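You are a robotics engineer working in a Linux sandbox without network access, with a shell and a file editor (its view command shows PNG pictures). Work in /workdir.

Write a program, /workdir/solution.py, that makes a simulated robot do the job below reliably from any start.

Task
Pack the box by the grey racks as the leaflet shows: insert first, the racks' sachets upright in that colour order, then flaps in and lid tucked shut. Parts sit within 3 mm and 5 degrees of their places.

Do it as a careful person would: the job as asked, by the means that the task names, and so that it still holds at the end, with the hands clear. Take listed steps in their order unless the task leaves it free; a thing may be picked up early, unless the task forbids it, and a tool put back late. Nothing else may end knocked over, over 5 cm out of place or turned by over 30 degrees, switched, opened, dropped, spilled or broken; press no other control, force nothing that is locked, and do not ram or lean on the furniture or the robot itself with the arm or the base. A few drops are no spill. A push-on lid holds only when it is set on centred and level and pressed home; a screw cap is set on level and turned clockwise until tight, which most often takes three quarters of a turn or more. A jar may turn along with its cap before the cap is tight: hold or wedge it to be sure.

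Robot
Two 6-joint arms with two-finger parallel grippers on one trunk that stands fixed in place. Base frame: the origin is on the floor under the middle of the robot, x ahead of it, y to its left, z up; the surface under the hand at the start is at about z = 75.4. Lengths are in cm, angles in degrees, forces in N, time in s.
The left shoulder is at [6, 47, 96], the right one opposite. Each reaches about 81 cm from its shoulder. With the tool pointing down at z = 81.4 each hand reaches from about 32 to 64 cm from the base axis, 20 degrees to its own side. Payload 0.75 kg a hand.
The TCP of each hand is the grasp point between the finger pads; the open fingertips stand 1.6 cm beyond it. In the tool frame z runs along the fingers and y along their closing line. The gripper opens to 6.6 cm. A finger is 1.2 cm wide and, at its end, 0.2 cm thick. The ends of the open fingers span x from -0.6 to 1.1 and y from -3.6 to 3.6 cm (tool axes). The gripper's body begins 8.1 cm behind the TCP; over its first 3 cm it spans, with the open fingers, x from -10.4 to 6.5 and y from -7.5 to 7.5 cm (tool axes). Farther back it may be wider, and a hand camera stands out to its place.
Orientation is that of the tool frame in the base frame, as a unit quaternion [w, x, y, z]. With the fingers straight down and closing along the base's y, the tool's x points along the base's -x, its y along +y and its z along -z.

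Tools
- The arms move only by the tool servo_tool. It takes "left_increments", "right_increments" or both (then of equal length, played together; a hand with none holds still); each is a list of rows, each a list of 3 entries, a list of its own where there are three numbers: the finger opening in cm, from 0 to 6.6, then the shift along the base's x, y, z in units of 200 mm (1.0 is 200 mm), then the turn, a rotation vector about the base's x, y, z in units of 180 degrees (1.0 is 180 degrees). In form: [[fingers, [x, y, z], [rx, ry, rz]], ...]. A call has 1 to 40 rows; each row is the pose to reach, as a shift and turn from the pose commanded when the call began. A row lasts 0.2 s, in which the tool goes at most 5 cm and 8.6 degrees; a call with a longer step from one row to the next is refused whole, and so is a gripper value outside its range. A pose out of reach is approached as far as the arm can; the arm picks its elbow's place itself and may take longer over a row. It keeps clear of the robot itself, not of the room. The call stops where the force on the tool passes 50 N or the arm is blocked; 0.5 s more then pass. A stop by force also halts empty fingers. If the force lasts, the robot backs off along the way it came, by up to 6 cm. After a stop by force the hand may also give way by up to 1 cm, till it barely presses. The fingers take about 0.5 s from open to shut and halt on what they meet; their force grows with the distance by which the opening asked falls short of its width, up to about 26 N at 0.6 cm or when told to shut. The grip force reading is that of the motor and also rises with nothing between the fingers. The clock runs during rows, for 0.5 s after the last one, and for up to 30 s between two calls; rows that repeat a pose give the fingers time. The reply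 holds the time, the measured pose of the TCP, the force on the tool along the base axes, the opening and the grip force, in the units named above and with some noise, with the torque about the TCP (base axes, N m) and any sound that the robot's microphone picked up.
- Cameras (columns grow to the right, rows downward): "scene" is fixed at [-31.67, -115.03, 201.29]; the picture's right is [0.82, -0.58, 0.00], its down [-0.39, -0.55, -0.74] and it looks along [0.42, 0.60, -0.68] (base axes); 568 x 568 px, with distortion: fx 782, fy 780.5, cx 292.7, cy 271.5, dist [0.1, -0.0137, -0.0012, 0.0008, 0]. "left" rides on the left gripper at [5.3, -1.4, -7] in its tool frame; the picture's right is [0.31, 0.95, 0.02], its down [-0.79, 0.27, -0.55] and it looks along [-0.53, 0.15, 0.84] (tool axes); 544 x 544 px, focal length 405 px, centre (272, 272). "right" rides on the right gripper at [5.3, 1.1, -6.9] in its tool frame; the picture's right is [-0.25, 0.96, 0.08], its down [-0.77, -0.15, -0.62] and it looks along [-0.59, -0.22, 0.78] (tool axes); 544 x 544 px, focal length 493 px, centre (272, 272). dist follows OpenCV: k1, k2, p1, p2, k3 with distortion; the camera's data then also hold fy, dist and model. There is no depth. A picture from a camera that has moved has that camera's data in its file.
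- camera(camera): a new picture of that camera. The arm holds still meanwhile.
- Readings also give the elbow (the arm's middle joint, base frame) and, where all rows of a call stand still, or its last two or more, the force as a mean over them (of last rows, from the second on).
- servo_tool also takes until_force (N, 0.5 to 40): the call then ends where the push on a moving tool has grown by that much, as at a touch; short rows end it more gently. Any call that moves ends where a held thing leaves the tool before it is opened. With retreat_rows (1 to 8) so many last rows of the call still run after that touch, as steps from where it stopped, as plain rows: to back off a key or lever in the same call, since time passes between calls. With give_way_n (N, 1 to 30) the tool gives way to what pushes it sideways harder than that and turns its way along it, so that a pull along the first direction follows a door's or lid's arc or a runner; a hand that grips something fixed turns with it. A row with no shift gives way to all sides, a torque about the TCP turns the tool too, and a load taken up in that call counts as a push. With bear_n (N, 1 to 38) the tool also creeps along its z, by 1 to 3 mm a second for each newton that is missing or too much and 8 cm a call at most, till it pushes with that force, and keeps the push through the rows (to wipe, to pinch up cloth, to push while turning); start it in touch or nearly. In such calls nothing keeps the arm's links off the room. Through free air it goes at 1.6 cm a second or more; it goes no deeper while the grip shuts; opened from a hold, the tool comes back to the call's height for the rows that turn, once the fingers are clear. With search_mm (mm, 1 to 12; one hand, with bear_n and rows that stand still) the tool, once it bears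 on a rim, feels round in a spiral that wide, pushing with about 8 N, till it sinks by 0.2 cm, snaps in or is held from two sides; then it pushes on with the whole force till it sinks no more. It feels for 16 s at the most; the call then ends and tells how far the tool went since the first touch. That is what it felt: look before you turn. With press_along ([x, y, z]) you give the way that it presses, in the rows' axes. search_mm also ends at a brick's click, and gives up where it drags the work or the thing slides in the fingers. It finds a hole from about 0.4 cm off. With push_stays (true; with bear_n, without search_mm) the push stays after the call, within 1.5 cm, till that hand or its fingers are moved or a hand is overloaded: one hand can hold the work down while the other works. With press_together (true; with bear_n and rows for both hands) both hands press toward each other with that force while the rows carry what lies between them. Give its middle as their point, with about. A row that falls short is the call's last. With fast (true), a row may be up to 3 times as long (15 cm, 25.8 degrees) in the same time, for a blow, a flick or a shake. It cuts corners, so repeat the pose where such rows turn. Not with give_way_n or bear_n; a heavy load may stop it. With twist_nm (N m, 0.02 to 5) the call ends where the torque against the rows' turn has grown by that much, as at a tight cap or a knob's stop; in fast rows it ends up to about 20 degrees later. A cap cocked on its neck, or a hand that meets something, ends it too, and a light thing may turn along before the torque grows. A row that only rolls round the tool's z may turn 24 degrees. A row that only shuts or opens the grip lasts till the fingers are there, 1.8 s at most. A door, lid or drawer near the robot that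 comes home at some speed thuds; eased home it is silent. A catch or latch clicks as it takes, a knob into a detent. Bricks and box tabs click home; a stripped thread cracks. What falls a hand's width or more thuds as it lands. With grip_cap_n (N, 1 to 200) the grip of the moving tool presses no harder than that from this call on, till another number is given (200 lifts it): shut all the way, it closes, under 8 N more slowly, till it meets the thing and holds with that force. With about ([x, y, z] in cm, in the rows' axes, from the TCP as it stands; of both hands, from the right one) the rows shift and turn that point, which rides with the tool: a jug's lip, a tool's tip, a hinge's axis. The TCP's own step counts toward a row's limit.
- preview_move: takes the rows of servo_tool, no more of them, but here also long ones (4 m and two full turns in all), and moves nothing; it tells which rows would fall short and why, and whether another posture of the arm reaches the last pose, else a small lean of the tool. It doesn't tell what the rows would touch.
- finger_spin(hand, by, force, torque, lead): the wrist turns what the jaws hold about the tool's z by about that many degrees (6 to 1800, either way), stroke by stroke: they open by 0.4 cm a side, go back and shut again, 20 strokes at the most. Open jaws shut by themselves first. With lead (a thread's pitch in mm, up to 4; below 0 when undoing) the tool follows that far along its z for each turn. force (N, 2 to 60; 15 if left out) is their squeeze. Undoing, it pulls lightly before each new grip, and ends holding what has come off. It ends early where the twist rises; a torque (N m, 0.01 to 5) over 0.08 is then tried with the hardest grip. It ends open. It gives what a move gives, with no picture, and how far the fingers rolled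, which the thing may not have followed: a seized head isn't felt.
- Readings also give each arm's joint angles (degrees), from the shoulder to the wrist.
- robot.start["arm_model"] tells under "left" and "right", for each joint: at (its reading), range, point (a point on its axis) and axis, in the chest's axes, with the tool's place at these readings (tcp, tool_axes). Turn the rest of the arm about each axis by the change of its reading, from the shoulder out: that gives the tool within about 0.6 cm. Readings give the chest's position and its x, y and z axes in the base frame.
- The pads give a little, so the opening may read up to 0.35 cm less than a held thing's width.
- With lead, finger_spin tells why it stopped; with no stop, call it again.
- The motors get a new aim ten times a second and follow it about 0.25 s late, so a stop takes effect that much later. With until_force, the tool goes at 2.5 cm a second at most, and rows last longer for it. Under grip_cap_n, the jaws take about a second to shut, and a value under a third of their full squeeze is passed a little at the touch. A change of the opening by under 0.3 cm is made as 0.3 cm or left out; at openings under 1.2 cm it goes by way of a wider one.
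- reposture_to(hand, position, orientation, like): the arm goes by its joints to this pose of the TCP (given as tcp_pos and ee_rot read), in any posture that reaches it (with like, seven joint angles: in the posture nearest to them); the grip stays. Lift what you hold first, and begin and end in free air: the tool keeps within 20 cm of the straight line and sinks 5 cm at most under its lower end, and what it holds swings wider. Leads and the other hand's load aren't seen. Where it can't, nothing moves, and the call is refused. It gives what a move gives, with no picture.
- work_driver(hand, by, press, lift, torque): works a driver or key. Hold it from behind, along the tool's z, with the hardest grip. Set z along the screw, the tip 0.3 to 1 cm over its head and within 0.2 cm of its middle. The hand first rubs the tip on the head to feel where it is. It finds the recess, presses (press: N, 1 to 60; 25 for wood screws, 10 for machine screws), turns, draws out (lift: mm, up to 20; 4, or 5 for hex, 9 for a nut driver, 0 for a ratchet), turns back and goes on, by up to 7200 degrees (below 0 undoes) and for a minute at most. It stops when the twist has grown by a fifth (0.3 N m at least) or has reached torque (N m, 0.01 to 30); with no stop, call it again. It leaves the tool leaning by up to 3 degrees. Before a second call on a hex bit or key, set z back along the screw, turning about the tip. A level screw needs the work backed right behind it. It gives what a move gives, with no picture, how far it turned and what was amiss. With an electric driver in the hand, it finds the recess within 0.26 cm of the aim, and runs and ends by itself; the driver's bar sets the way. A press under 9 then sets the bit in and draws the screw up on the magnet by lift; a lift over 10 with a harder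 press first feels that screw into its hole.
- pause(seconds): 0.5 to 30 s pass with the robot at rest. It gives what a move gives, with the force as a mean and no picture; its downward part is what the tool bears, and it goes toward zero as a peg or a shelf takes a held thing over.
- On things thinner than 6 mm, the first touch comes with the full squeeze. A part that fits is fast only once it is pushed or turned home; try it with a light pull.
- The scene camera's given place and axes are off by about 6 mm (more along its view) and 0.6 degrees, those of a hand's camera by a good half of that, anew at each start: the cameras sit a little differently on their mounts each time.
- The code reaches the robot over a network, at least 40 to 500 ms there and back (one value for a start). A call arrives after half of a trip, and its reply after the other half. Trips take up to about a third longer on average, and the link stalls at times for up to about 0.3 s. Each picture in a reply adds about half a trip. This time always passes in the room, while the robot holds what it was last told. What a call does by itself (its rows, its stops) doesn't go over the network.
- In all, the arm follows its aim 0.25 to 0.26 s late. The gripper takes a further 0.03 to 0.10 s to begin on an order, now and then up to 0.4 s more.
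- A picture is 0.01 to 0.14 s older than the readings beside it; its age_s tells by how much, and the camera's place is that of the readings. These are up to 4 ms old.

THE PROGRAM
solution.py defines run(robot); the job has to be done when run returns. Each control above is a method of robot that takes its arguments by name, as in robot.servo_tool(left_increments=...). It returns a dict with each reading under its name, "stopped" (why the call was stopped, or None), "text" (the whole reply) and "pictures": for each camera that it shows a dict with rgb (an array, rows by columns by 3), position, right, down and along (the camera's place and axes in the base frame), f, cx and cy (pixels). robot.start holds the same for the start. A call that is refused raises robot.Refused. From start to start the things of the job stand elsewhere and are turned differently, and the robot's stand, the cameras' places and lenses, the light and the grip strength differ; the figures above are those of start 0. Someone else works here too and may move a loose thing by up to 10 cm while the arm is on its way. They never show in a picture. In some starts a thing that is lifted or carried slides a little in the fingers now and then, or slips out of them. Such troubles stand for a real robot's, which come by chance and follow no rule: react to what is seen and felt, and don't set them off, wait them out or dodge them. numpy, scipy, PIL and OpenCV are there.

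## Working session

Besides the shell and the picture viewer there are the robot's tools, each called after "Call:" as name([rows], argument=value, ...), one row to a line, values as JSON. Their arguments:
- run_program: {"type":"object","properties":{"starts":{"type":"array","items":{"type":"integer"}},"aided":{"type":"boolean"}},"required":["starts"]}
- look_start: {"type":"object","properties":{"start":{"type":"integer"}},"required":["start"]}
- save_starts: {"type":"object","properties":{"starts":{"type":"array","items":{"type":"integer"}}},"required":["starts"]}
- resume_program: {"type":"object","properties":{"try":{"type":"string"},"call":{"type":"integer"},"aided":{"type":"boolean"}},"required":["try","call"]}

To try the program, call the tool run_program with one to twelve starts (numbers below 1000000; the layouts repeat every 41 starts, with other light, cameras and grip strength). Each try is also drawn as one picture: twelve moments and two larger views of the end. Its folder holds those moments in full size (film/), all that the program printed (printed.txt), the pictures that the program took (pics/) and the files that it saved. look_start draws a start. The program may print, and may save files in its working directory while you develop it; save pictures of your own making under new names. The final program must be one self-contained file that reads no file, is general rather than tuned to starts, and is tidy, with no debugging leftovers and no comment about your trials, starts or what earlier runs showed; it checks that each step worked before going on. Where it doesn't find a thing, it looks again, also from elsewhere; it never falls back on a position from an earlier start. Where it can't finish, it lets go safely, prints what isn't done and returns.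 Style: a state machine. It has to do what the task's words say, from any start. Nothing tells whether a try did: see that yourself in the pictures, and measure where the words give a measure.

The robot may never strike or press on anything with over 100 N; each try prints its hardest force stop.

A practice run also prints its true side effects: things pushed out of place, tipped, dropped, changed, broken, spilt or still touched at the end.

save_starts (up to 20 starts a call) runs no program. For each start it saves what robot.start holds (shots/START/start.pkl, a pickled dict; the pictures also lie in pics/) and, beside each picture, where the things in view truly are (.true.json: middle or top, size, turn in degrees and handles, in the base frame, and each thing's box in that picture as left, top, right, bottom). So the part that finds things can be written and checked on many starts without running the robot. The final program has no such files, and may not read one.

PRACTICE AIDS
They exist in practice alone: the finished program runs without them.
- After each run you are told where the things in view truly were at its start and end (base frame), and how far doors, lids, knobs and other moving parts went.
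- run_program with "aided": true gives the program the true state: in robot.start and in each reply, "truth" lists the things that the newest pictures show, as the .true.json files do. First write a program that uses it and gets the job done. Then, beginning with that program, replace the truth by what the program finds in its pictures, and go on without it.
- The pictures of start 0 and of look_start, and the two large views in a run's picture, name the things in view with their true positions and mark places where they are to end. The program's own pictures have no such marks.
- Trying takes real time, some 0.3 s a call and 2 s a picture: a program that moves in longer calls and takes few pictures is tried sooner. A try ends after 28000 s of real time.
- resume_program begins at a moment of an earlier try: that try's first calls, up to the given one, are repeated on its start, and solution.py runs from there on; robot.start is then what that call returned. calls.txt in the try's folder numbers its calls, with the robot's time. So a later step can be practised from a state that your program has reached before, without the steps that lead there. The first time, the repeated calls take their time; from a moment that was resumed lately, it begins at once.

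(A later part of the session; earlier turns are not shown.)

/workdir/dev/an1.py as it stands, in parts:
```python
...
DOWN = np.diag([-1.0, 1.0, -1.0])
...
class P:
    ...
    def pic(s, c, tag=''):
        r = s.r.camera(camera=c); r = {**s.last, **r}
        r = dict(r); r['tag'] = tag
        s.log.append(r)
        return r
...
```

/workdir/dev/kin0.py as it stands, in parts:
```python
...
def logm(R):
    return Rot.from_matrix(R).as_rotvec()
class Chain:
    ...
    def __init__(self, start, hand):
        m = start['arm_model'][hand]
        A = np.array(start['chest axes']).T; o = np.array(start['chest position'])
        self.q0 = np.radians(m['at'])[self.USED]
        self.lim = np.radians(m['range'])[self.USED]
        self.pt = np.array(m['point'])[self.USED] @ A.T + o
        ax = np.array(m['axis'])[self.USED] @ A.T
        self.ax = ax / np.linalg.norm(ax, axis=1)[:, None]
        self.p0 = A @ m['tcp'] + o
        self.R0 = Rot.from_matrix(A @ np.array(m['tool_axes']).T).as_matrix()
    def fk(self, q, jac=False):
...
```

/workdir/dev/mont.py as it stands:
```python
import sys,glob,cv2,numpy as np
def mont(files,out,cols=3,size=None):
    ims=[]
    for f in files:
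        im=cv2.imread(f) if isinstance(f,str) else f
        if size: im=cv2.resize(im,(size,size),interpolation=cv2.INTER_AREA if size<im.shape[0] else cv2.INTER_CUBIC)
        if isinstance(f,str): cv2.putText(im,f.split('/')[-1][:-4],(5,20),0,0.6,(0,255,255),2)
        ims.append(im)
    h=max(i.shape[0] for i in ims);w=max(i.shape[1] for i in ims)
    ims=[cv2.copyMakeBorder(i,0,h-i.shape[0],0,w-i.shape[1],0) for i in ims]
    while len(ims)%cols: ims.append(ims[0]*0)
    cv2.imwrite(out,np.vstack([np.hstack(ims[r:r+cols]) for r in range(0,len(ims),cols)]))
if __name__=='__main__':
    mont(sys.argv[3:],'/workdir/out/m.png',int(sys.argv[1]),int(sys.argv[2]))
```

Call:
run_program(starts=[21,16,36])

```text
start 21: the program ran to its end; ended at 105 s after 95 calls; force stops 0; side effects: none; picture: runs/007_start21/film.png
truly, at the start (base frame, cm): variety box middle [53.5, -5.0, 77.6], turned -85.0 degrees; slotted insert middle [56.9, 15.6, 75.7], turned -88.0 degrees; orange sachet middle [37.4, -31.0, 78.1]; orange sachet middle [39.6, -18.9, 78.1]; lemon sachet middle [40.8, -22.2, 78.1]; lemon sachet middle [45.2, 22.7, 78.1]; apple sachet middle [39.2, -28.2, 78.1]; apple sachet middle [43.3, 16.8, 78.1]; berry sachet middle [43.6, 13.6, 78.0]; berry sachet middle [41.4, 11.0, 78.1]; grape sachet middle [44.3, 19.7, 78.1]; grape sachet middle [39.8, -25.2, 78.1]; sachet rack middle [39.8, -25.2, 75.7], turned -100.0 degrees; variety box left dust flap middle [53.1, 2.5, 82.0], turned to 118.0 degrees (shut 0.0, open 150.0); leaflet middle [53.4, -36.8, 90.1], turned -96.0 degrees; sachet rack middle [43.3, 16.8, 75.7], turned -108.0 degrees
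truly, at the end (base frame, cm): variety box middle [53.5, -5.0, 77.6], turned -85.0 degrees; slotted insert middle [56.9, 15.6, 75.7], turned -88.0 degrees; orange sachet middle [37.4, -31.0, 78.1]; orange sachet middle [39.6, -18.9, 78.1]; lemon sachet middle [40.8, -22.2, 78.1]; lemon sachet middle [45.2, 22.7, 78.1]; apple sachet middle [39.2, -28.2, 78.1]; apple sachet middle [43.3, 16.8, 78.1]; berry sachet middle [43.6, 13.6, 78.0]; berry sachet middle [41.4, 11.0, 78.1]; grape sachet middle [44.3, 19.7, 78.1]; grape sachet middle [39.8, -25.2, 78.1]; sachet rack middle [39.8, -25.2, 75.7], turned -100.0 degrees; sachet rack middle [43.3, 16.8, 75.7], turned -108.0 degrees; variety box left dust flap middle [53.1, 2.5, 82.0], turned to 118.0 degrees (shut 0.0, open 150.0); variety box right dust flap middle [54.4, -12.4, 82.0], turned to 118.0 degrees (shut 0.0, open 150.0)
truly, parts that move: variety box left dust flap turns from 0 (shut) to 150 (open) degrees: 118 at the start, 118 to 118 on the way, 118 at the end; variety box right dust flap turns from 0 (shut) to 150 (open) degrees: 118 at the start, 118 to 118 on the way, 118 at the end

start 16: the program ran to its end; ended at 113 s after 95 calls; force stops 0; side effects: none; picture: runs/007_start16/film.png
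truly, at the start (base frame, cm): variety box middle [53.7, 8.0, 77.7], turned -97.0 degrees; slotted insert middle [55.1, 23.5, 75.8], turned -106.0 degrees; orange sachet middle [41.2, 33.1, 78.1]; orange sachet middle [42.4, -9.4, 78.1]; lemon sachet middle [40.7, 30.2, 78.1]; lemon sachet middle [44.3, -18.1, 78.1]; apple sachet middle [40.9, 24.2, 78.1]; apple sachet middle [43.7, -15.2, 78.1]; berry sachet middle [41.4, 21.2, 78.1]; berry sachet middle [41.8, -6.5, 78.1]; grape sachet middle [41.3, 27.2, 78.1]; grape sachet middle [43.1, -12.3, 78.1]; sachet rack middle [41.3, 27.2, 75.9], turned -97.0 degrees; variety box left dust flap middle [54.8, 15.2, 81.9], turned to 118.0 degrees (shut 0.0, open 150.0); sachet rack middle [43.1, -12.3, 75.9], turned -78.0 degrees; variety box tuck flap middle [62.6, 7.0, 90.8], turned to 62.0 degrees (shut 10.0, open 80.0)
truly, at the end (base frame, cm): variety box middle [53.7, 8.0, 77.7], turned -97.0 degrees; slotted insert middle [55.1, 23.5, 75.8], turned -106.0 degrees; orange sachet middle [41.2, 33.1, 78.1]; orange sachet middle [42.4, -9.4, 78.1]; lemon sachet middle [40.7, 30.2, 78.1]; lemon sachet middle [44.3, -18.1, 78.1]; apple sachet middle [40.9, 24.2, 78.1]; apple sachet middle [43.7, -15.2, 78.1]; berry sachet middle [41.4, 21.2, 78.1]; berry sachet middle [41.8, -6.5, 78.1]; grape sachet middle [41.3, 27.2, 78.1]; grape sachet middle [43.1, -12.3, 78.1]; sachet rack middle [43.1, -12.3, 75.9], turned -78.0 degrees; sachet rack middle [41.3, 27.2, 75.9], turned -97.0 degrees; variety box left dust flap middle [54.8, 15.2, 81.9], turned to 118.0 degrees (shut 0.0, open 150.0); variety box right dust flap middle [53.1, 0.8, 81.9], turned to 118.0 degrees (shut 0.0, open 150.0)
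truly, parts that move: variety box left dust flap turns from 0 (shut) to 150 (open) degrees: 118 at the start, 118 to 118 on the way, 118 at the end; variety box tuck flap turns from 10 (shut) to 80 (open) degrees: 62 at the start, 62 to 62 on the way, 62 at the end; variety box right dust flap turns from 0 (shut) to 150 (open) degrees: 118 at the start, 118 to 118 on the way, 118 at the end

start 36: the program ran to its end; ended at 98 s after 95 calls; force stops 0; side effects: none; picture: runs/007_start36/film.png
truly, at the start (base frame, cm): variety box middle [51.7, -0.7, 77.8], turned -80.0 degrees; slotted insert middle [56.7, 21.8, 75.8], turned -84.0 degrees; orange sachet middle [49.6, -15.9, 78.2]; orange sachet middle [48.0, -18.9, 78.2]; lemon sachet middle [45.1, 15.0, 78.2]; lemon sachet middle [45.4, 11.8, 78.2]; apple sachet middle [43.1, 25.9, 78.2]; apple sachet middle [44.7, 18.1, 78.2]; berry sachet middle [47.3, -28.4, 78.2]; berry sachet middle [47.5, -25.2, 78.2]; grape sachet middle [44.4, 21.3, 78.2]; grape sachet middle [48.1, -22.1, 78.2]; variety box right dust flap middle [53.3, -8.2, 82.3], turned to 117.4 degrees (shut 0.0, open 150.0); sachet rack middle [47.8, -22.1, 75.9], turned -94.0 degrees; variety box lid middle [59.1, 0.7, 86.1], turned to 115.0 degrees (shut 0.0, open 115.0); variety box tuck flap middle [61.0, 1.0, 91.7], turned to 62.0 degrees (shut 10.0, open 80.0)
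truly, at the end (base frame, cm): variety box middle [51.7, -0.7, 77.8], turned -80.0 degrees; slotted insert middle [56.7, 21.8, 75.8], turned -84.0 degrees; orange sachet middle [49.6, -15.9, 78.2]; orange sachet middle [48.0, -18.9, 78.2]; lemon sachet middle [45.1, 15.0, 78.2]; lemon sachet middle [45.4, 11.8, 78.2]; apple sachet middle [43.1, 25.9, 78.2]; apple sachet middle [44.7, 18.1, 78.2]; berry sachet middle [47.3, -28.4, 78.2]; berry sachet middle [47.5, -25.2, 78.2]; grape sachet middle [44.4, 21.3, 78.2]; grape sachet middle [48.1, -22.1, 78.2]; sachet rack middle [44.7, 18.1, 75.9], turned -84.0 degrees; variety box left dust flap middle [50.6, 7.0, 82.3], turned to 118.0 degrees (shut 0.0, open 150.0); sachet rack middle [47.8, -22.1, 75.9], turned -94.0 degrees; variety box right dust flap middle [53.3, -8.2, 82.3], turned to 117.4 degrees (shut 0.0, open 150.0)
truly, parts that move: variety box right dust flap turns from 0 (shut) to 150 (open) degrees: 117.4 at the start, 117.4 to 117.4 on the way, 117.4 at the end; variety box lid turns from 0 (shut) to 115 (open) degrees: 115 at the start, 115 to 115 on the way, 115 at the end; variety box tuck flap turns from 10 (shut) to 80 (open) degrees: 62 at the start, 62 to 62 on the way, 62 at the end; variety box left dust flap turns from 0 (shut) to 150 (open) degrees: 118 at the start, 118 to 118 on the way, 118 at the end
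```

```bash
cd /workdir; cat dev/probe_lib.py dev/kin0.py - > dev/an1.py <<'E'
import glob
for n,f in enumerate(sorted(glob.glob('runs/007*/log.pkl'))):
    st,log=pickle.load(open(f,'rb'))
    for h in ('left','right'):
        prev=None
        print(f,h)
        for k,(tag,qc,r) in enumerate(log):
            q=np.array(r[h+'_joint angles'])[Chain.USED]
            if (n==0 and h=='left' and k<38) or (tag in(.1,-.1) and k<60):
                print(tag, (np.degrees(qc[h])-q)*[1,-1,1,1,1,1], '' if prev is None else (q-prev)*[1,-1,1,1,1,1], r['stopped'] or '')
            prev=q
E
python3 dev/an1.py
```

```text
runs/007_start16/log.pkl left
big [ 0.29  0.28  0.55 -1.02 -0.69  1.02]  
still [ 0.39  0.08  0.25 -0.82 -0.49  1.12] [-0.1  0.2  0.3 -0.2 -0.2 -0.1] 
3 [ 0.39 -0.02  0.35 -0.22 -0.19  0.72] [3.  3.1 2.9 2.4 2.7 3.4] 
0.2 [ 0.49 -0.02  0.25 -0.62  0.01  0.92] [0.1 0.2 0.3 0.6 0.  0. ] 
0.2 [ 0.29  0.08  0.35 -0.42 -0.29  0.72] [0.4 0.1 0.1 0.  0.5 0.4] 
0.1 [ 0.29 -0.02  0.35 -0.32 -0.19  0.82] [0.1 0.2 0.1 0.  0.  0. ] 
-3.5 [ 0.09 -1.32 -0.65 -0.92 -0.69  0.82] [-3.3 -2.2 -2.5 -2.9 -3.  -3.5] 
-0.3 [ 0.39 -1.22 -0.55 -1.12 -0.39  1.12] [-0.6 -0.4 -0.4 -0.1 -0.6 -0.6] 
-0.1 [ 0.39 -1.22 -0.65 -1.12 -0.29  1.02] [-0.1 -0.1  0.  -0.1 -0.2  0. ] 
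0.3 [ 0.59 -0.92 -0.35 -0.82 -0.09  1.32] [ 0.1 -0.   0.   0.   0.1  0. ] 
0.3 [ 0.69 -0.62 -0.05 -1.02 -0.09  1.42] [ 0.2 -0.   0.   0.5  0.3  0.2] 
0.3 [ 0.59 -0.32  0.25 -0.72 -0.09  1.32] [ 0.4 -0.   0.   0.   0.3  0.4] 
0.3 [ 0.69 -0.02  0.35 -0.92 -0.09  1.42] [ 0.2 -0.   0.2  0.5  0.3  0.2] 
0.5 [ 0.59  0.28  0.45 -0.62 -0.19  1.02] [0.6 0.2 0.4 0.2 0.6 0.9] 
0.5 [ 0.69 -0.02  0.15 -0.62  0.21  1.22] [0.4 0.8 0.8 0.5 0.1 0.3] 
0.5 [ 0.39  0.08  0.35 -0.52 -0.19  0.72] [0.8 0.4 0.3 0.4 0.9 1. ] 
0.5 [ 0.49  0.18  0.35 -0.42 -0.09  0.92] [0.4 0.4 0.5 0.4 0.4 0.3] 
-3 [ 0.19 -1.12 -0.55 -1.22 -0.89  0.82] [-2.7 -1.7 -2.1 -2.2 -2.2 -2.9] 
3 [ 0.39  0.08  0.35 -0.32 -0.09  0.82] [2.8 1.8 2.1 2.1 2.2 3. ] 
big [ 0.14 -1.31 -1.65 -0.1   0.82  0.37] [ 16.  -30.8 -28.  -12.8   2.9  36.4] 
still [ 0.14 -1.01 -1.45 -0.    0.82  0.27] [ 0.  -0.3 -0.2 -0.1  0.   0.1] 
3 [-0.06  0.79 -0.45  0.6   0.72 -0.13] [3.2 1.2 2.  2.4 3.1 3.4] 
0.2 [ 0.04  0.79 -0.35  0.4   0.62  0.07] [0.1 0.2 0.1 0.4 0.3 0. ] 
0.2 [-0.06  0.79 -0.25  0.5   0.32 -0.23] [0.3 0.2 0.1 0.1 0.5 0.5] 
0.1 [ 0.04  0.89 -0.15  0.5   0.32 -0.13] [ 0.  -0.   0.   0.1  0.1  0. ] 
-3.5 [-0.26 -0.91 -1.15 -0.1  -0.08 -0.03] [-3.2 -1.7 -2.5 -2.9 -3.1 -3.6] 
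-0.3 [-0.06 -0.91 -1.15 -0.4   0.02  0.27] [-0.5 -0.3 -0.3  0.  -0.4 -0.6] 
-0.1 [-0.16 -0.91 -1.25  0.2  -0.08 -0.23] [ 0.  -0.1  0.  -0.7  0.   0.4] 
0.3 [ 0.04 -0.61 -0.95  0.2   0.22  0.07] [ 0.1 -0.   0.   0.3  0.   0. ] 
0.3 [ 0.14 -0.31 -0.65  0.3   0.52  0.17] [ 0.2 -0.   0.   0.2  0.   0.2] 
0.3 [ 0.04 -0.01 -0.55  0.3   0.52  0.17] [ 0.4 -0.   0.2  0.3  0.3  0.3] 
0.3 [ 0.04  0.19 -0.45  0.4   0.72  0.37] [0.3 0.1 0.2 0.2 0.1 0.1] 
0.5 [-0.06  0.69 -0.35  0.4   0.62 -0.23] [ 0.6 -0.   0.4  0.5  0.6  1.1] 
0.5 [ 0.04  0.99 -0.25  0.5   0.42  0.17] [0.4 0.2 0.4 0.4 0.7 0.1] 
0.5 [-0.06  0.79 -0.55  0.4   0.62  0.07] [0.6 0.7 0.8 0.6 0.3 0.6] 
0.5 [ 0.04  0.79 -0.55  0.3   0.82  0.07] [0.4 0.5 0.5 0.6 0.3 0.5] 
-3 [-0.16 -1.01 -1.25 -0.1  -0.08  0.07] [-2.8 -1.2 -2.3 -2.6 -2.1 -3. ] 
3 [-0.16  0.79 -0.55  0.6   0.72 -0.13] [3.  1.2 2.3 2.3 2.2 3.2] 
0.1 [ 0.1   0.06 -0.22 -0.1   0.34  0.37] [0.  0.2 0.2 0.3 0.3 0. ] 
-0.1 [-0.1  -1.24 -1.12 -0.2  -0.06  0.17] [ 0.  -0.2  0.  -0.1  0.  -0.1] 
runs/007_start16/log.pkl right
0.1 [ 0.33  0.02  0.17 -0.23 -0.31  0.97] [0.1 0.2 0.1 0.  0.1 0. ] 
-0.1 [ 0.33 -1.58 -0.63 -1.03 -0.51  1.27] [ 0.  -0.1 -0.1 -0.5 -0.1  0.3] 
0.1 [ 0.07  0.49 -0.2   0.36  0.34  0.22] [0.1 0.1 0.  0.  0.  0.1] 
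-0.1 [-0.03 -1.11 -0.6  -0.44 -0.16  0.22] [-0.1 -0.2 -0.4 -0.2 -0.1 -0.1] 
0.1 [ 0.04 -0.05 -0.29 -0.11 -0.24  0.42] [0.2 0.1 0.  0.3 0.6 0. ] 
-0.1 [ 0.04 -1.55 -0.79 -0.21 -0.24  0.22] [ 0.  -0.1  0.  -0.9 -0.5  0.7] 
runs/007_start21/log.pkl left
0.1 [ 0.37 -0.25  0.8  -0.71 -0.88  0.99] [0.4 0.2 0.  0.  0.  0.4] 
-0.1 [ 0.37 -1.25 -0.1  -1.41 -0.98  1.39] [-0.3 -0.2 -0.1  0.   0.  -0.7] 
0.1 [-0.08  0.68  0.11  0.51  0.04  0.43] [0.  0.1 0.  0.  0.  0. ] 
-0.1 [-0.08 -1.32 -0.99 -0.39 -0.16  0.23] [-0.2 -0.2 -0.2  0.   0.  -0.2] 
0.1 [ 0.07  0.04  0.54 -0.09 -0.44  0.63] [0.3 0.2 0.  0.  0.4 0.2] 
-0.1 [-0.03 -1.36 -0.36 -0.69 -0.64  0.63] [-0.1 -0.1 -0.1  0.   0.  -0.2] 
runs/007_start21/log.pkl right
0.1 [-0.1   0.29  0.32  0.19 -0.18  0.23] [0.3 0.2 0.4 0.  0.  0.3] 
-0.1 [-0.2  -1.01 -0.38 -0.01 -0.38  0.23] [ 0.  -0.1 -0.2 -0.5 -0.5  0. ] 
0.1 [-0.16  1.17  0.37  0.77  0.07  0.07] [0.3 0.3 0.  0.  0.1 0. ] 
-0.1 [-0.36 -0.73 -0.53  0.07 -0.63 -0.03] [-0.2 -0.2 -0.1 -0.1 -0.1 -0.2] 
0.1 [-0.2   0.33 -0.23  0.51  0.39 -0.13] [0.  0.3 0.2 0.1 0.1 0. ] 
-0.1 [-0.5  -0.97 -0.73  0.21 -0.51 -0.43] [-0.3 -0.   0.  -0.2 -0.1 -0.2] 
runs/007_start36/log.pkl left
0.1 [ 0.65 -0.11  0.37 -0.61 -0.22  1.49] [0.3 0.1 0.  0.  0.  0.2] 
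-0.1 [ 0.65 -1.31 -0.43 -1.61 -0.92  1.59] [-0.2 -0.2 -0.1  0.  -0.1  0. ] 
0.1 [ 0.02  0.61 -0.31  0.09  0.49  0.16] [0.  0.1 0.  0.5 0.2 0.2] 
-0.1 [-0.08 -1.29 -1.21 -0.31  0.59  0.16] [-0.1 -0.   0.  -0.3 -0.7 -0.1] 
0.1 [ 0.27 -0.03  0.21 -0.3  -0.28  0.55] [0.  0.2 0.  0.  0.1 0.1] 
-0.1 [-0.03 -1.63 -1.09 -0.8  -0.38  0.75] [-0.1 -0.1 -0.1  0.   0.  -0.1] 
runs/007_start36/log.pkl right
0.1 [-0.14 -0.03  0.41  0.27 -0.48  0.39] [ 0.3 -0.   0.   0.   0.2  0.3] 
-0.1 [-0.04 -1.33 -0.39 -0.33 -0.58  0.49] [ 0.  -0.1 -0.1 -0.6 -0.1  0.4] 
0.1 [-0.12  0.84  0.23  0.37 -0.24 -0.1 ] [ 0.1  0.1  0.2  0.6  0.2 -0.1] 
-0.1 [-0.42 -0.86 -0.57  0.17 -0.34  0.  ] [-0.1 -0.2 -0.1  0.   0.  -0.2] 
0.1 [-0.24  0.2   0.45  0.4  -0.41 -0.08] [0.1 0.2 0.  0.3 0.1 0.4] 
-0.1 [-0.44 -1.4  -0.75  0.2  -0.51 -0.18] [ 0.  -0.1 -0.1  0.   0.   0.1] 
```

```bash
cd /workdir; python3 -c "import matplotlib; print(matplotlib.__version__)"; cat dev/probe_lib.py dev/kin0.py - > dev/an1.py <<'E'
import glob
from scipy.optimize import least_squares
for n,f in enumerate(sorted(glob.glob('runs/007*/log.pkl'))):
    st,log=pickle.load(open(f,'rb'))
    for h in ('left','right'):
        ch=Chain(st,h)
        Q=[];T=[];QC=[];JI=[];dp=[]
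        for k,(tag,qc,r) in enumerate(log):
            q=np.radians(r[h+'_joint angles'])[Chain.USED]
            p,R,J=ch.fk(q,True)
            dp.append(p-r[h+'_tcp_pos'])
            T.append(J.T@np.r_[np.array(r[h+'_wrist_force'])/100,r[h+'_moment']]); Q.append(q); QC.append(qc[h]); JI.append(np.linalg.inv(ch.fk(qc[h],True)[2]))
        Q,T,QC,JI=map(np.array,(Q,T,QC,JI))
        def res(x):
            E=np.degrees(QC+JI@x[:6]-Q)
            return (E-T*x[6:12]).ravel()
        x=least_squares(res,np.zeros(12)).x
        print(h,'off',x[:3],np.degrees(x[3:6]),'R0',np.degrees(logm(DOWN@ch.R0.T)),'deg/Nm',x[6:],'rms',res(x).reshape(-1,6).std(0),'fk',np.mean(dp,0),np.std(dp,0))
        if n==0 and h=='left':
            E=np.degrees(QC+JI@x[:6]-Q)
            for k in range(19,38): print(log[k][0],E[k],T[k], ch.fk(QC[k])[0]+x[:3]-log[k][2][h+'_tcp_pos'])
E
python3 dev/an1.py
```

```text
left off [-0.08  0.21 -0.15] [ 0.14  0.08 -0.2 ] R0 [-0.57 -0.35  0.03] deg/Nm [-0.01  0.23 -0.11 -0.41 -0.06 -0.47] rms [0.2  0.72 0.24 0.42 0.31 0.37] fk [ 0.01  0.   -0.01] [0.02 0.02 0.03]
big [ 0.05  1.07 -1.03 -0.11  0.52  0.16] [-0.81  1.34  4.74  0.51  2.35  0.01] [ 0.22 -0.29 -0.19]
still [ 0.05  0.77 -0.83 -0.01  0.52  0.06] [-1.04  1.07  4.53  0.39  2.33  0.03] [ 0.16 -0.18 -0.15]
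3 [-0.13 -1.02  0.16  0.6   0.44 -0.34] [ 0.71 -0.15 -4.42 -0.41 -3.21 -0.06] [-0.17  0.18  0.55]
0.2 [-0.03 -1.02  0.25  0.4   0.35 -0.14] [ 0.46 -0.18 -4.85 -0.56 -3.5  -0.05] [-0.16  0.18  0.55]
0.2 [-0.13 -1.02  0.35  0.5   0.05 -0.44] [ 0.33  0.16 -3.44 -0.41 -2.71 -0.05] [-0.09  0.17  0.56]
0.1 [-0.03 -1.12  0.45  0.5   0.05 -0.34] [ 0.65  0.26 -3.74 -0.32 -2.91 -0.06] [-0.17  0.18  0.57]
-3.5 [-0.35  0.67 -0.53 -0.11 -0.38 -0.24] [-0.27  1.16  4.63  0.74  2.92  0.1 ] [ 0.42 -0.23 -0.16]
-0.3 [-0.15  0.67 -0.53 -0.41 -0.28  0.06] [-0.27  0.95  4.52  0.67  2.94  0.09] [ 0.39 -0.19 -0.18]
-0.1 [-0.25  0.67 -0.63  0.19 -0.38 -0.44] [-0.57  0.93  4.6   0.53  3.01 -0.  ] [ 0.34 -0.27 -0.2 ]
0.3 [-0.05  0.37 -0.33  0.19 -0.08 -0.14] [-0.78  1.01  3.01  0.09  1.44 -0.03] [ 0.05 -0.21 -0.13]
0.3 [ 0.06  0.07 -0.03  0.29  0.22 -0.04] [-0.4  -0.59 -1.03 -0.46 -0.54 -0.09] [-0.11 -0.01 -0.08]
0.3 [-0.04 -0.23  0.07  0.29  0.23 -0.04] [ 0.46 -0.36 -2.05 -0.25 -1.53 -0.03] [-0.06  0.11  0.01]
0.3 [-0.04 -0.43  0.16  0.39  0.43  0.16] [ 0.15 -0.44 -3.32 -0.53 -2.32 -0.06] [-0.12  0.16  0.23]
0.5 [-0.14 -0.93  0.26  0.39  0.33 -0.44] [ 0.58 -0.05 -3.65 -0.41 -2.78 -0.08] [-0.13  0.19  0.52]
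0.5 [-0.04 -1.23  0.36  0.49  0.14 -0.04] [ 0.58 -0.14 -4.46 -0.5  -3.25 -0.07] [-0.17  0.13  0.66]
0.5 [-0.13 -1.03  0.06  0.4   0.34 -0.14] [-0.04 -0.07 -4.35 -0.73 -3.11 -0.08] [-0.08  0.12  0.68]
0.5 [-0.03 -1.03  0.06  0.3   0.54 -0.14] [ 0.56  0.22 -4.11 -0.44 -3.12 -0.07] [-0.16  0.11  0.62]
-3 [-0.25  0.77 -0.63 -0.11 -0.38 -0.14] [-0.75  0.66  4.29  0.47  2.92  0.09] [ 0.43 -0.2  -0.23]
3 [-0.23 -1.03  0.06  0.6   0.44 -0.34] [ 0.43  0.03 -4.57 -0.57 -3.37 -0.09] [-0.11  0.18  0.58]
right off [-0.19 -0.2   0.01] [0.04 0.39 0.34] R0 [ 0.56 -0.31 -0.05] deg/Nm [ 0.02 -0.28 -0.1  -0.74 -0.06  0.24] rms [0.13 0.81 0.17 0.29 0.24 0.26] fk [0.01 0.   0.  ] [0.02 0.02 0.03]
left off [-0.05  0.09  0.29] [-0.25 -0.08 -0.29] R0 [-0.67 -0.5   0.07] deg/Nm [ 0.05 -0.21 -0.12 -0.57 -0.05 -0.4 ] rms [0.28 0.83 0.26 0.5  0.27 0.45] fk [-0.01  0.   -0.02] [0.02 0.02 0.03]
right off [-0.1  -0.06 -0.22] [-0.35  0.16  0.22] R0 [ 0.53 -0.48 -0.04] deg/Nm [ 0.03  0.58 -0.1  -0.44 -0.05 -1.43] rms [0.23 0.71 0.24 0.34 0.29 0.37] fk [-0.02  0.01 -0.01] [0.02 0.02 0.03]
left off [-0.12  0.27 -0.01] [-0.09  0.18 -0.28] R0 [-0.7  -0.33  0.02] deg/Nm [-0.08  0.21 -0.11 -0.48 -0.05 -0.5 ] rms [0.23 0.74 0.26 0.43 0.31 0.41] fk [ 0.   -0.02 -0.  ] [0.02 0.02 0.03]
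right off [-0.07 -0.05  0.03] [-0.15  0.03  0.26] R0 [ 0.49 -0.61 -0.06] deg/Nm [-0.    0.36 -0.12 -0.43 -0.03 -0.73] rms [0.19 0.72 0.19 0.35 0.3  0.32] fk [ 0.   -0.03 -0.  ] [0.02 0.02 0.03]Traceback (most recent call last):
  File "<string>", line 1, in <module>
    import matplotlib; print(matplotlib.__version__)
    ^^^^^^^^^^^^^^^^^
ModuleNotFoundError: No module named 'matplotlib'
```

```bash
cd /workdir; cat > dev/truth.py <<'E'
import json,numpy as np
def truth(s):
    T={};sach=[];racks=[]
    for c in ['scene','left','right']:
        for t in json.load(open(f'/workdir/shots/{s}/pics/000_{c}.true.json'))['things']:
            L=racks if 'rack' in t['name'] else sach if 'sachet' in t['name'] else None
            if L is not None:
                if not any(t['centre']==u['centre'] for u in L): L.append(t)
            else: T[t['name'].replace('variety ','').replace('box ','').replace('slotted ','')]=t
    T['sachets']=sorted(sach,key=lambda t:-t['centre'][1]);T['racks']=racks
    return T
E
python3 - <<'E'
import sys; sys.path.insert(0,'dev')
from truth import *
from collections import defaultdict
np.set_printoptions(precision=3,suppress=True)
D=defaultdict(list)
for s in range(40):
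    T=truth(s);b=T['box'];i=T['insert']
    k=(sum(b['size'])+sum(i['size'][:2]))/(14+10.43+6.6+13.38+9.76)
    D['k'].append(k);D['box'].append(np.array(b['size'])/k);D['ins'].append(np.array(i['size'])/k)
    z0=b['centre'][2]-3.3*k; D['z0'].append(z0)
    a=np.radians(b['yaw']+90);R=np.array([[np.cos(a),-np.sin(a),0],[np.sin(a),np.cos(a),0],[0,0,1]]);c=np.array(b['centre'][:2]+[z0])
    for n in ['lid','tuck flap','left dust flap','right dust flap']:
        if n in T:
            for key in ['pivot','centre','handles']: D[n+key].append(R.T@(np.ravel(T[n][key])-c)/k)
    for t in T['sachets']:
        if 'corners' in t:
            C=np.array(t['corners']);D['slen'].append(max(np.linalg.norm(p[:2]-q[:2]) for p in C for q in C)/k);D['stop'].append((t['top_z']-z0)/k);D['smid'].append((t['centre'][2]-z0)/k)
            D['zs']+=list(np.round((C[:,2]-z0)/k,1))
        else: print(t)
    for r in T['racks']:
        D['rack'].append(np.array(r['size'])/k); D['rackyaw'].append(r['yaw'])
        a=np.radians(r['yaw']+90);R=np.array([[np.cos(a),-np.sin(a),0],[np.sin(a),np.cos(a),0],[0,0,1]])
        L=np.array([R.T@(np.array(t['centre'])-r['centre'])/k for t in T['sachets']]);L=L[np.abs(L[:,1])<8]
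        D['sx']+=list(L[:,0])
        if len(L)==5: D['sy'].append(L[:,1])
    if 'leaflet' in T: D['leaf'].append(np.array(T['leaflet']['size']))
print(np.unique(D.pop('zs'),return_counts=True))
for k,v in D.items(): print(k,np.mean(v,0).round(3),np.std(v,0).round(3),*((np.min(v).round(3),np.max(v).round(3)) if np.ndim(v)==1 else ()))
E
python3 - <<'E'
import pickle,cv2,numpy as np,sys
sys.path.insert(0,'/workdir/dev')
from mont import mont
ims=[]
for s,idx in [(25,[2,7,30]),(0,[3,32,33])]:
    L=pickle.load(open(f'/workdir/runs/006_start{s}/log.pkl','rb'))
    for i in idx: ims.append(list(L[i]['pictures'].values())[0]['rgb'][:,:,::-1].copy())
mont(ims,'/workdir/out/m.png',3,640)
E
```

```text
(array([0.7, 0.8, 0.9, 1.7, 1.8, 1.9, 2. , 2.1, 2.7, 2.8, 3.1, 3.2, 3.7,
       3.8, 4.3, 4.4, 4.7, 4.8, 5.5, 5.6, 5.7, 5.8, 6.6, 6.7, 6.8]), array([ 21, 551, 120,  41,  90,  25, 349,  37,   5,  17,   9,  24,   1,
        13,  12,  20,   1,  26,   9,  12,  15,   1,  16, 140,  33]))
k 0.997 0.023 0.956 1.034
box [14.004 10.43   6.595] [0.025 0.028 0.026]
ins [13.378  9.763  2.7  ] [0.025 0.028 0.025]
z0 74.936 0.491 73.989 76.001
lidpivot [5.21  0.006 6.748] [0.034 0.048 0.037]
lidcentre [ 7.358  0.004 11.42 ] [0.042 0.053 0.038]
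lidhandles [ 9.52   0.009 15.926] [0.043 0.064 0.042]
tuck flappivot [ 9.488  0.016 15.973] [0.038 0.068 0.042]
tuck flapcentre [ 9.255  0.006 16.899] [0.047 0.06  0.038]
tuck flaphandles [ 9.174  0.013 17.553] [0.043 0.057 0.043]
left dust flappivot [-0.007  6.977  6.605] [0.053 0.044 0.041]
left dust flapcentre [0.263 7.522 7.708] [0.063 0.044 0.043]
left dust flaphandles [-0.001  8.08   8.607] [0.062 0.034 0.044]
right dust flappivot [-0.001 -6.984  6.603] [0.058 0.039 0.049]
right dust flapcentre [ 0.257 -7.535  7.702] [0.044 0.048 0.041]
right dust flaphandles [-0.008 -8.09   8.604] [0.049 0.043 0.043]
slen 9.248 0.039 9.124 9.335
stop 6.729 0.04 6.646 6.801
smid 3.771 0.045 3.687 3.822
rack [15.448  7.728  2.897] [0.025 0.029 0.021]
rackyaw -90.714 12.409 -117.0 -63.0
sx -0.008 0.465 -2.163 1.685
sy [ 6.24   3.103 -0.003 -3.082 -6.18 ] [0.314 0.058 0.011 0.047 0.043]
leaf [42.371 11.657 29.857] [1.451 0.403 1.017]
```

View /workdir/out/m.png

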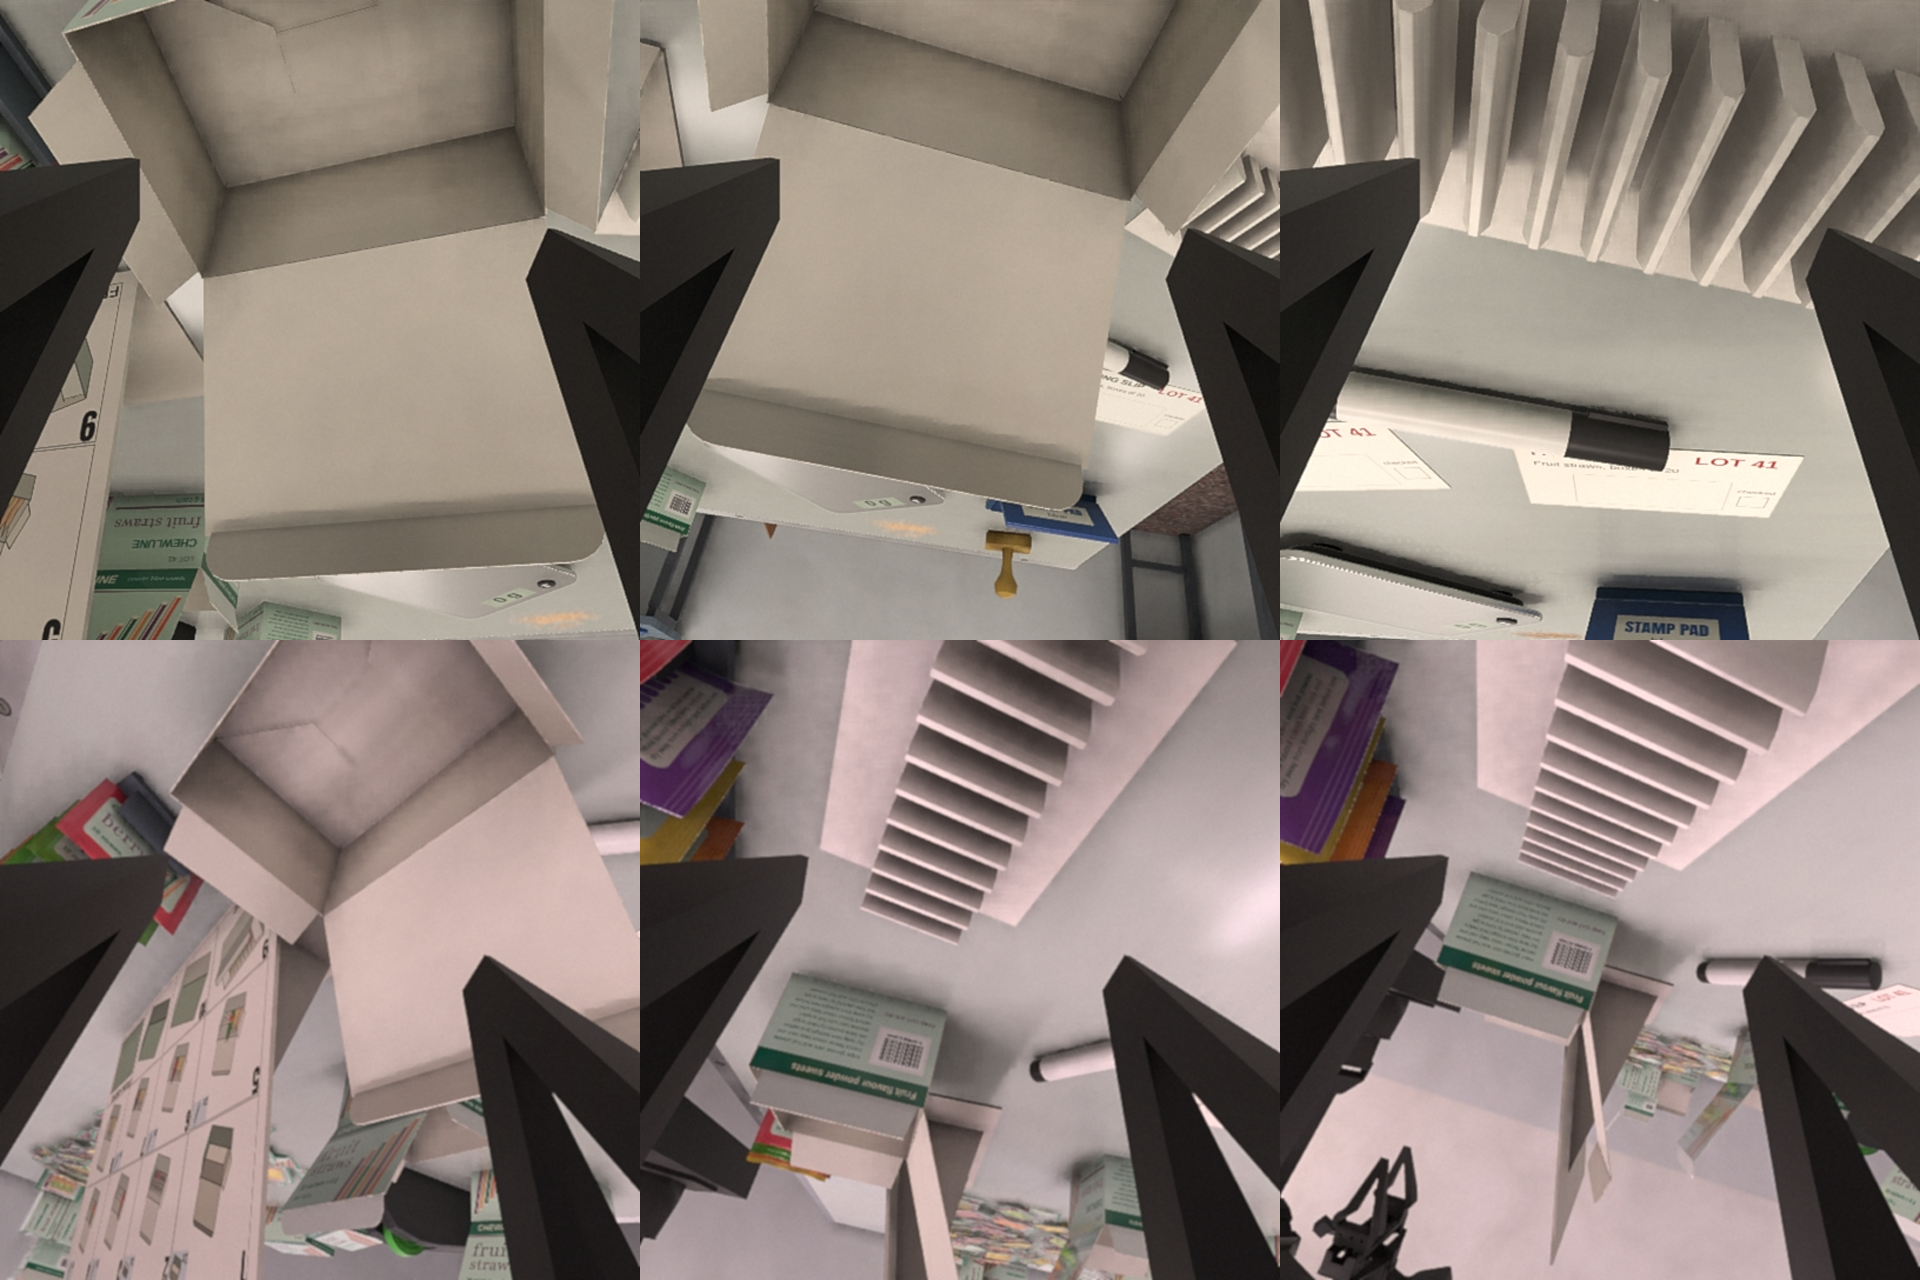

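```bash
cd /workdir; mkdir -p src; cat > src/10_geom.py <<'E'
import itertools
from dataclasses import dataclass

import cv2
import numpy as np
from scipy.optimize import linear_sum_assignment
from scipy.spatial.transform import Rotation

HANDS = ("left", "right")
SIDE = {"left": 1, "right": -1}
OTHER = {"left": "right", "right": "left"}


# ---------------------------------------------------------------- geometry
# A pose is a 4 x 4 matrix. Lengths are in cm and angles in degrees.

def pose(turn=(0, 0, 0), at=(0, 0, 0)):
    """The pose with this rotation vector and this origin."""
    T = np.eye(4)
    T[:3, :3] = cv2.Rodrigues(np.radians(np.asarray(turn, float)))[0]
    T[:3, 3] = at
    return T


def shift(x=0.0, y=0.0, z=0.0):
    return pose(at=(x, y, z))


def rot_x(angle):
    return pose((angle, 0, 0))


def rot_y(angle):
    return pose((0, angle, 0))


def rot_z(angle):
    return pose((0, 0, angle))


def inv(T):
    return np.linalg.inv(T)


def apply(T, points):
    return np.asarray(points, float) @ T[:3, :3].T + T[:3, 3]


def turn_of(T):
    return Rotation.from_matrix(T[:3, :3]).as_rotvec(degrees=True)


def yaw_of(T):
    """The heading of a pose, taken from its y axis so that pitch doesn't matter."""
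    return np.degrees(np.arctan2(-T[0, 1], T[1, 1]))


def wrap(angle, period=360):
    return (angle + period / 2) % period - period / 2


def norm(v):
    return np.linalg.norm(v, axis=-1)


def unit(v):
    return v / (norm(v)[..., None] + 1e-12)


def moved(T, by=(0, 0, 0), turn=(0, 0, 0)):
    """T shifted along the base axes and turned about its own origin."""
    out = pose(turn) @ T
    out[:3, 3] = T[:3, 3] + by
    return out


def gap(A, B):
    """The shift and the turn (base axes) that lead from A to B."""
    return B[:3, 3] - A[:3, 3], turn_of(B @ inv(A))


def pointing(yaw=0.0, pitch=0.0):
    """Fingers down, swung forward by pitch and then turned to the left by yaw."""
    return rot_z(yaw) @ rot_y(180 - pitch)


def read_pose(reply, hand):
    w, x, y, z = reply[hand + "_ee_rot"]
    return pose(Rotation.from_quat([x, y, z, w]).as_rotvec(degrees=True), reply[hand + "_tcp_pos"])

E
cat > dev/vis0.py <<'E'
exec(open('/workdir/src/10_geom.py').read())
import pickle,sys,glob
sys.path.insert(0,'/workdir/dev')
from mont import mont
from truth import truth
np.set_printoptions(precision=2,suppress=True,linewidth=200)
class Pic:
    def __init__(s,raw):
        s.rgb=np.asarray(raw['rgb']); s.f=raw['f']; s.c=np.array([raw['cx'],raw['cy']])-0.5
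        s.cam=np.eye(4); s.cam[:3,:3]=Rotation.from_matrix(np.column_stack([raw['right'],raw['down'],raw['along']])).as_matrix(); s.cam[:3,3]=raw['position']
        s.log=np.log(cv2.GaussianBlur(s.rgb.astype(np.float32),(0,0),0.8)+60)
        s.free=np.ones(s.rgb.shape[:2],bool)
    def px(s,P): return s.c+s.f*P[...,:2]/np.maximum(P[...,2:],0.3)
    def inside(s,uv):
        h,w=s.free.shape; ij=np.rint(uv).astype(int)
        ok=(ij[...,0]>3)&(ij[...,1]>3)&(ij[...,0]<w-4)&(ij[...,1]<h-4)
        return ok&s.free[ij[...,1].clip(0,h-1),ij[...,0].clip(0,w-1)]
    def edges(s,uv,n,reach,along=3,sign=None):
        t=np.stack([-n[:,1],n[:,0]],1)
        d=np.arange(-reach-2,reach+3.); prof=0
        for a in np.linspace(-along,along,5):
            m=(uv[:,None]+n[:,None]*d[None,:,None]+t[:,None]*a).astype(np.float32)
            prof=prof+cv2.remap(s.log,m[...,0],m[...,1],cv2.INTER_LINEAR,borderMode=cv2.BORDER_REPLICATE)/5
        df=prof[:,2:]-prof[:,:-2]
        g=norm(df)/np.sqrt(3)
        if sign is not None: g=g*(df.sum(-1)*sign[:,None]>=0)
        l,c,r=g[:,:-2],g[:,1:-1],g[:,2:]
        peak=(c>l)&(c>=r)&s.inside(uv[:,None]+n[:,None]*d[None,2:-2,None])
        pos=d[2:-2]+0.5*(l-r)/np.minimum(l-2*c+r,-1e-6)*peak
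        w=peak*c**3/(c**3+0.025**3)*(1+4*np.minimum(c,0.25))
        return pos,w
def hidden(P,eye,faces):
    if not len(faces): return np.zeros(len(P),bool)
    o,u,v=faces[:,0],faces[:,1]-faces[:,0],faces[:,2]-faces[:,0]
    B=np.linalg.inv(np.stack([u,v,unit(np.cross(u,v))],2))
    a=np.einsum('fij,nfj->nfi',B,P[:,None]-o); e=np.einsum('fij,fj->fi',B,eye-o)
    cross=(a[...,2]*e[:,2]<0)&(np.abs(a[...,2])>0.07)
    t=a[...,2]/(a[...,2]-e[:,2]+1e-12)
    h=a[...,:2]+t[...,None]*(e[:,:2]-a[...,:2])
    return (cross&((h>0)&(h<1)).all(-1)).any(1)
def samples(segs,step):
    n=np.maximum(1,np.rint(norm(segs[:,1]-segs[:,0])/step)).astype(int)
    idx=np.repeat(np.arange(len(segs)),n); t=np.concatenate([(np.arange(k)+.5)/k for k in n])
    return idx,t
def pts(segs,idx,t): return segs[idx,0]+t[:,None]*(segs[idx,1]-segs[idx,0])
def fit(pic,model,x,sig,sigmas=(12,8,5,3,2,1.2,1),step=0.4,signs=None,x0=None):
    """model(x)->(segs in cam frame, faces in cam frame)"""
    x=np.array(x,float); x0=x.copy() if x0 is None else x0; sig=np.array(sig,float)
    for s in sigmas:
        segs,faces=model(x); idx,t=samples(segs,step); P=pts(segs,idx,t); uv=pic.px(P)
        ok=pic.inside(uv)&(P[:,2]>1)&~hidden(P,np.zeros(3),faces)
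        idx,t,uv=idx[ok],t[ok],uv[ok]
        if len(idx)<5: return x,0,None
        d=unit(pic.px(pts(segs,idx,t+1e-3))-uv); n=np.stack([d[:,1],-d[:,0]],1)
        pos,w=pic.edges(uv,n,int(3*s+2),along=min(3+s,8),sign=None if signs is None else signs[idx])
        J=np.stack([((pic.px(pts(model(x+1e-3*e)[0],idx,t))-uv)*n).sum(1)/1e-3 for e in np.eye(len(x))],1)
        dx=np.zeros(len(x))
        for _ in range(8):
            r=w*np.exp(-0.5*((pos-(J@dx)[:,None])/s)**2); tot=r.sum(1)
            tg=(r*pos).sum(1)/(tot+1e-9); W=tot/(tot+0.15)
            H=J.T@(J*W[:,None])/(s*s*4)+np.diag(sig**-2.)
            dx=np.linalg.solve(H,J.T@(W*tg)/(s*s*4)-(x-x0)/sig**2)
        x=x+dx
    return x,W.mean(),dict(idx=idx,t=t,n=n,uv=uv+n*tg[:,None],W=W,H=H)
def draw(pic,segs,faces,z=1,col=(0,255,0)):
    im=cv2.resize(pic.rgb[:,:,::-1].copy(),None,fx=z,fy=z,interpolation=cv2.INTER_CUBIC)
    idx,t=samples(segs,0.15);P=pts(segs,idx,t);uv=pic.px(P);ok=pic.inside(uv)&(P[:,2]>1)&~hidden(P,np.zeros(3),faces)
    for u in uv[ok]: cv2.circle(im,tuple(np.rint(((u+.5)*z-.5)*16).astype(int)),12,col,-1,cv2.LINE_AA,4)
    return im
def darkmask(pic):
    g=cv2.GaussianBlur(pic.rgb.max(2),(0,0),1.5)
    pic.free=~(cv2.dilate(cv2.morphologyEx((g<62).astype(np.uint8),cv2.MORPH_OPEN,np.ones((9,9))),np.ones((9,9)))>0)
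def scale(T):
    b=T['box'];i=T['insert']
    return (sum(b['size'])+sum(i['size'][:2]))/(14+10.43+6.6+13.38+9.76)
E
cat > dev/fing.py <<'E'
exec(open('/workdir/dev/vis0.py').read())
from scipy.optimize import least_squares
# hand-picked tip corners (640 px montage) for a first triangulation
def tri(obs):
    A=[];b=[]
    for cam,ray in obs:
        M=np.eye(3)-np.outer(ray,ray);A.append(M);b.append(M@cam)
    return np.linalg.lstsq(np.vstack(A),np.concatenate(b),rcond=None)[0]
for f,i,P in [('runs/006_start25/log.pkl',2,[[(138,158),(548,229)],[(139,218),(526,280)]]),('runs/006_start0/log.pkl',3,[[(167,217),(486,316)],[(161,263),(464,350)]]),('runs/005_start1/log.pkl',7,[[(123,139),(468,235)],[(122,188),(447,272)]])]:
    r=pickle.load(open(f,'rb'))[i];p=Pic(r['pictures']['left']);M=inv(read_pose(r,'left'))@p.cam
    for pair in P:
        print(tri([(M[:3,3]-[0,sg*3.3,0],M[:3,:3]@unit(np.r_[(np.array(u)*544/640-272)/p.f,1])) for u,sg in zip(pair,(-1,1))]),end=' ')
    print()
L=pickle.load(open('runs/005_start1/log.pkl','rb'))
ims=[]
for i in (9,10,11):
    im=L[i]['pictures']['left']['rgb'][:,:,::-1]; ims.append((255*(im/255.)**0.4).astype(np.uint8))
mont(ims,'out/m.png',3)
E
python3 dev/fing.py
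```

```text
[ 0.86 -0.34  2.  ] [-0.14 -0.33  2.03] 
[1.18 0.03 1.28] [0.19 0.04 1.32] 
[ 0.27 -0.21  2.05] [-0.72 -0.19  2.13] 
```

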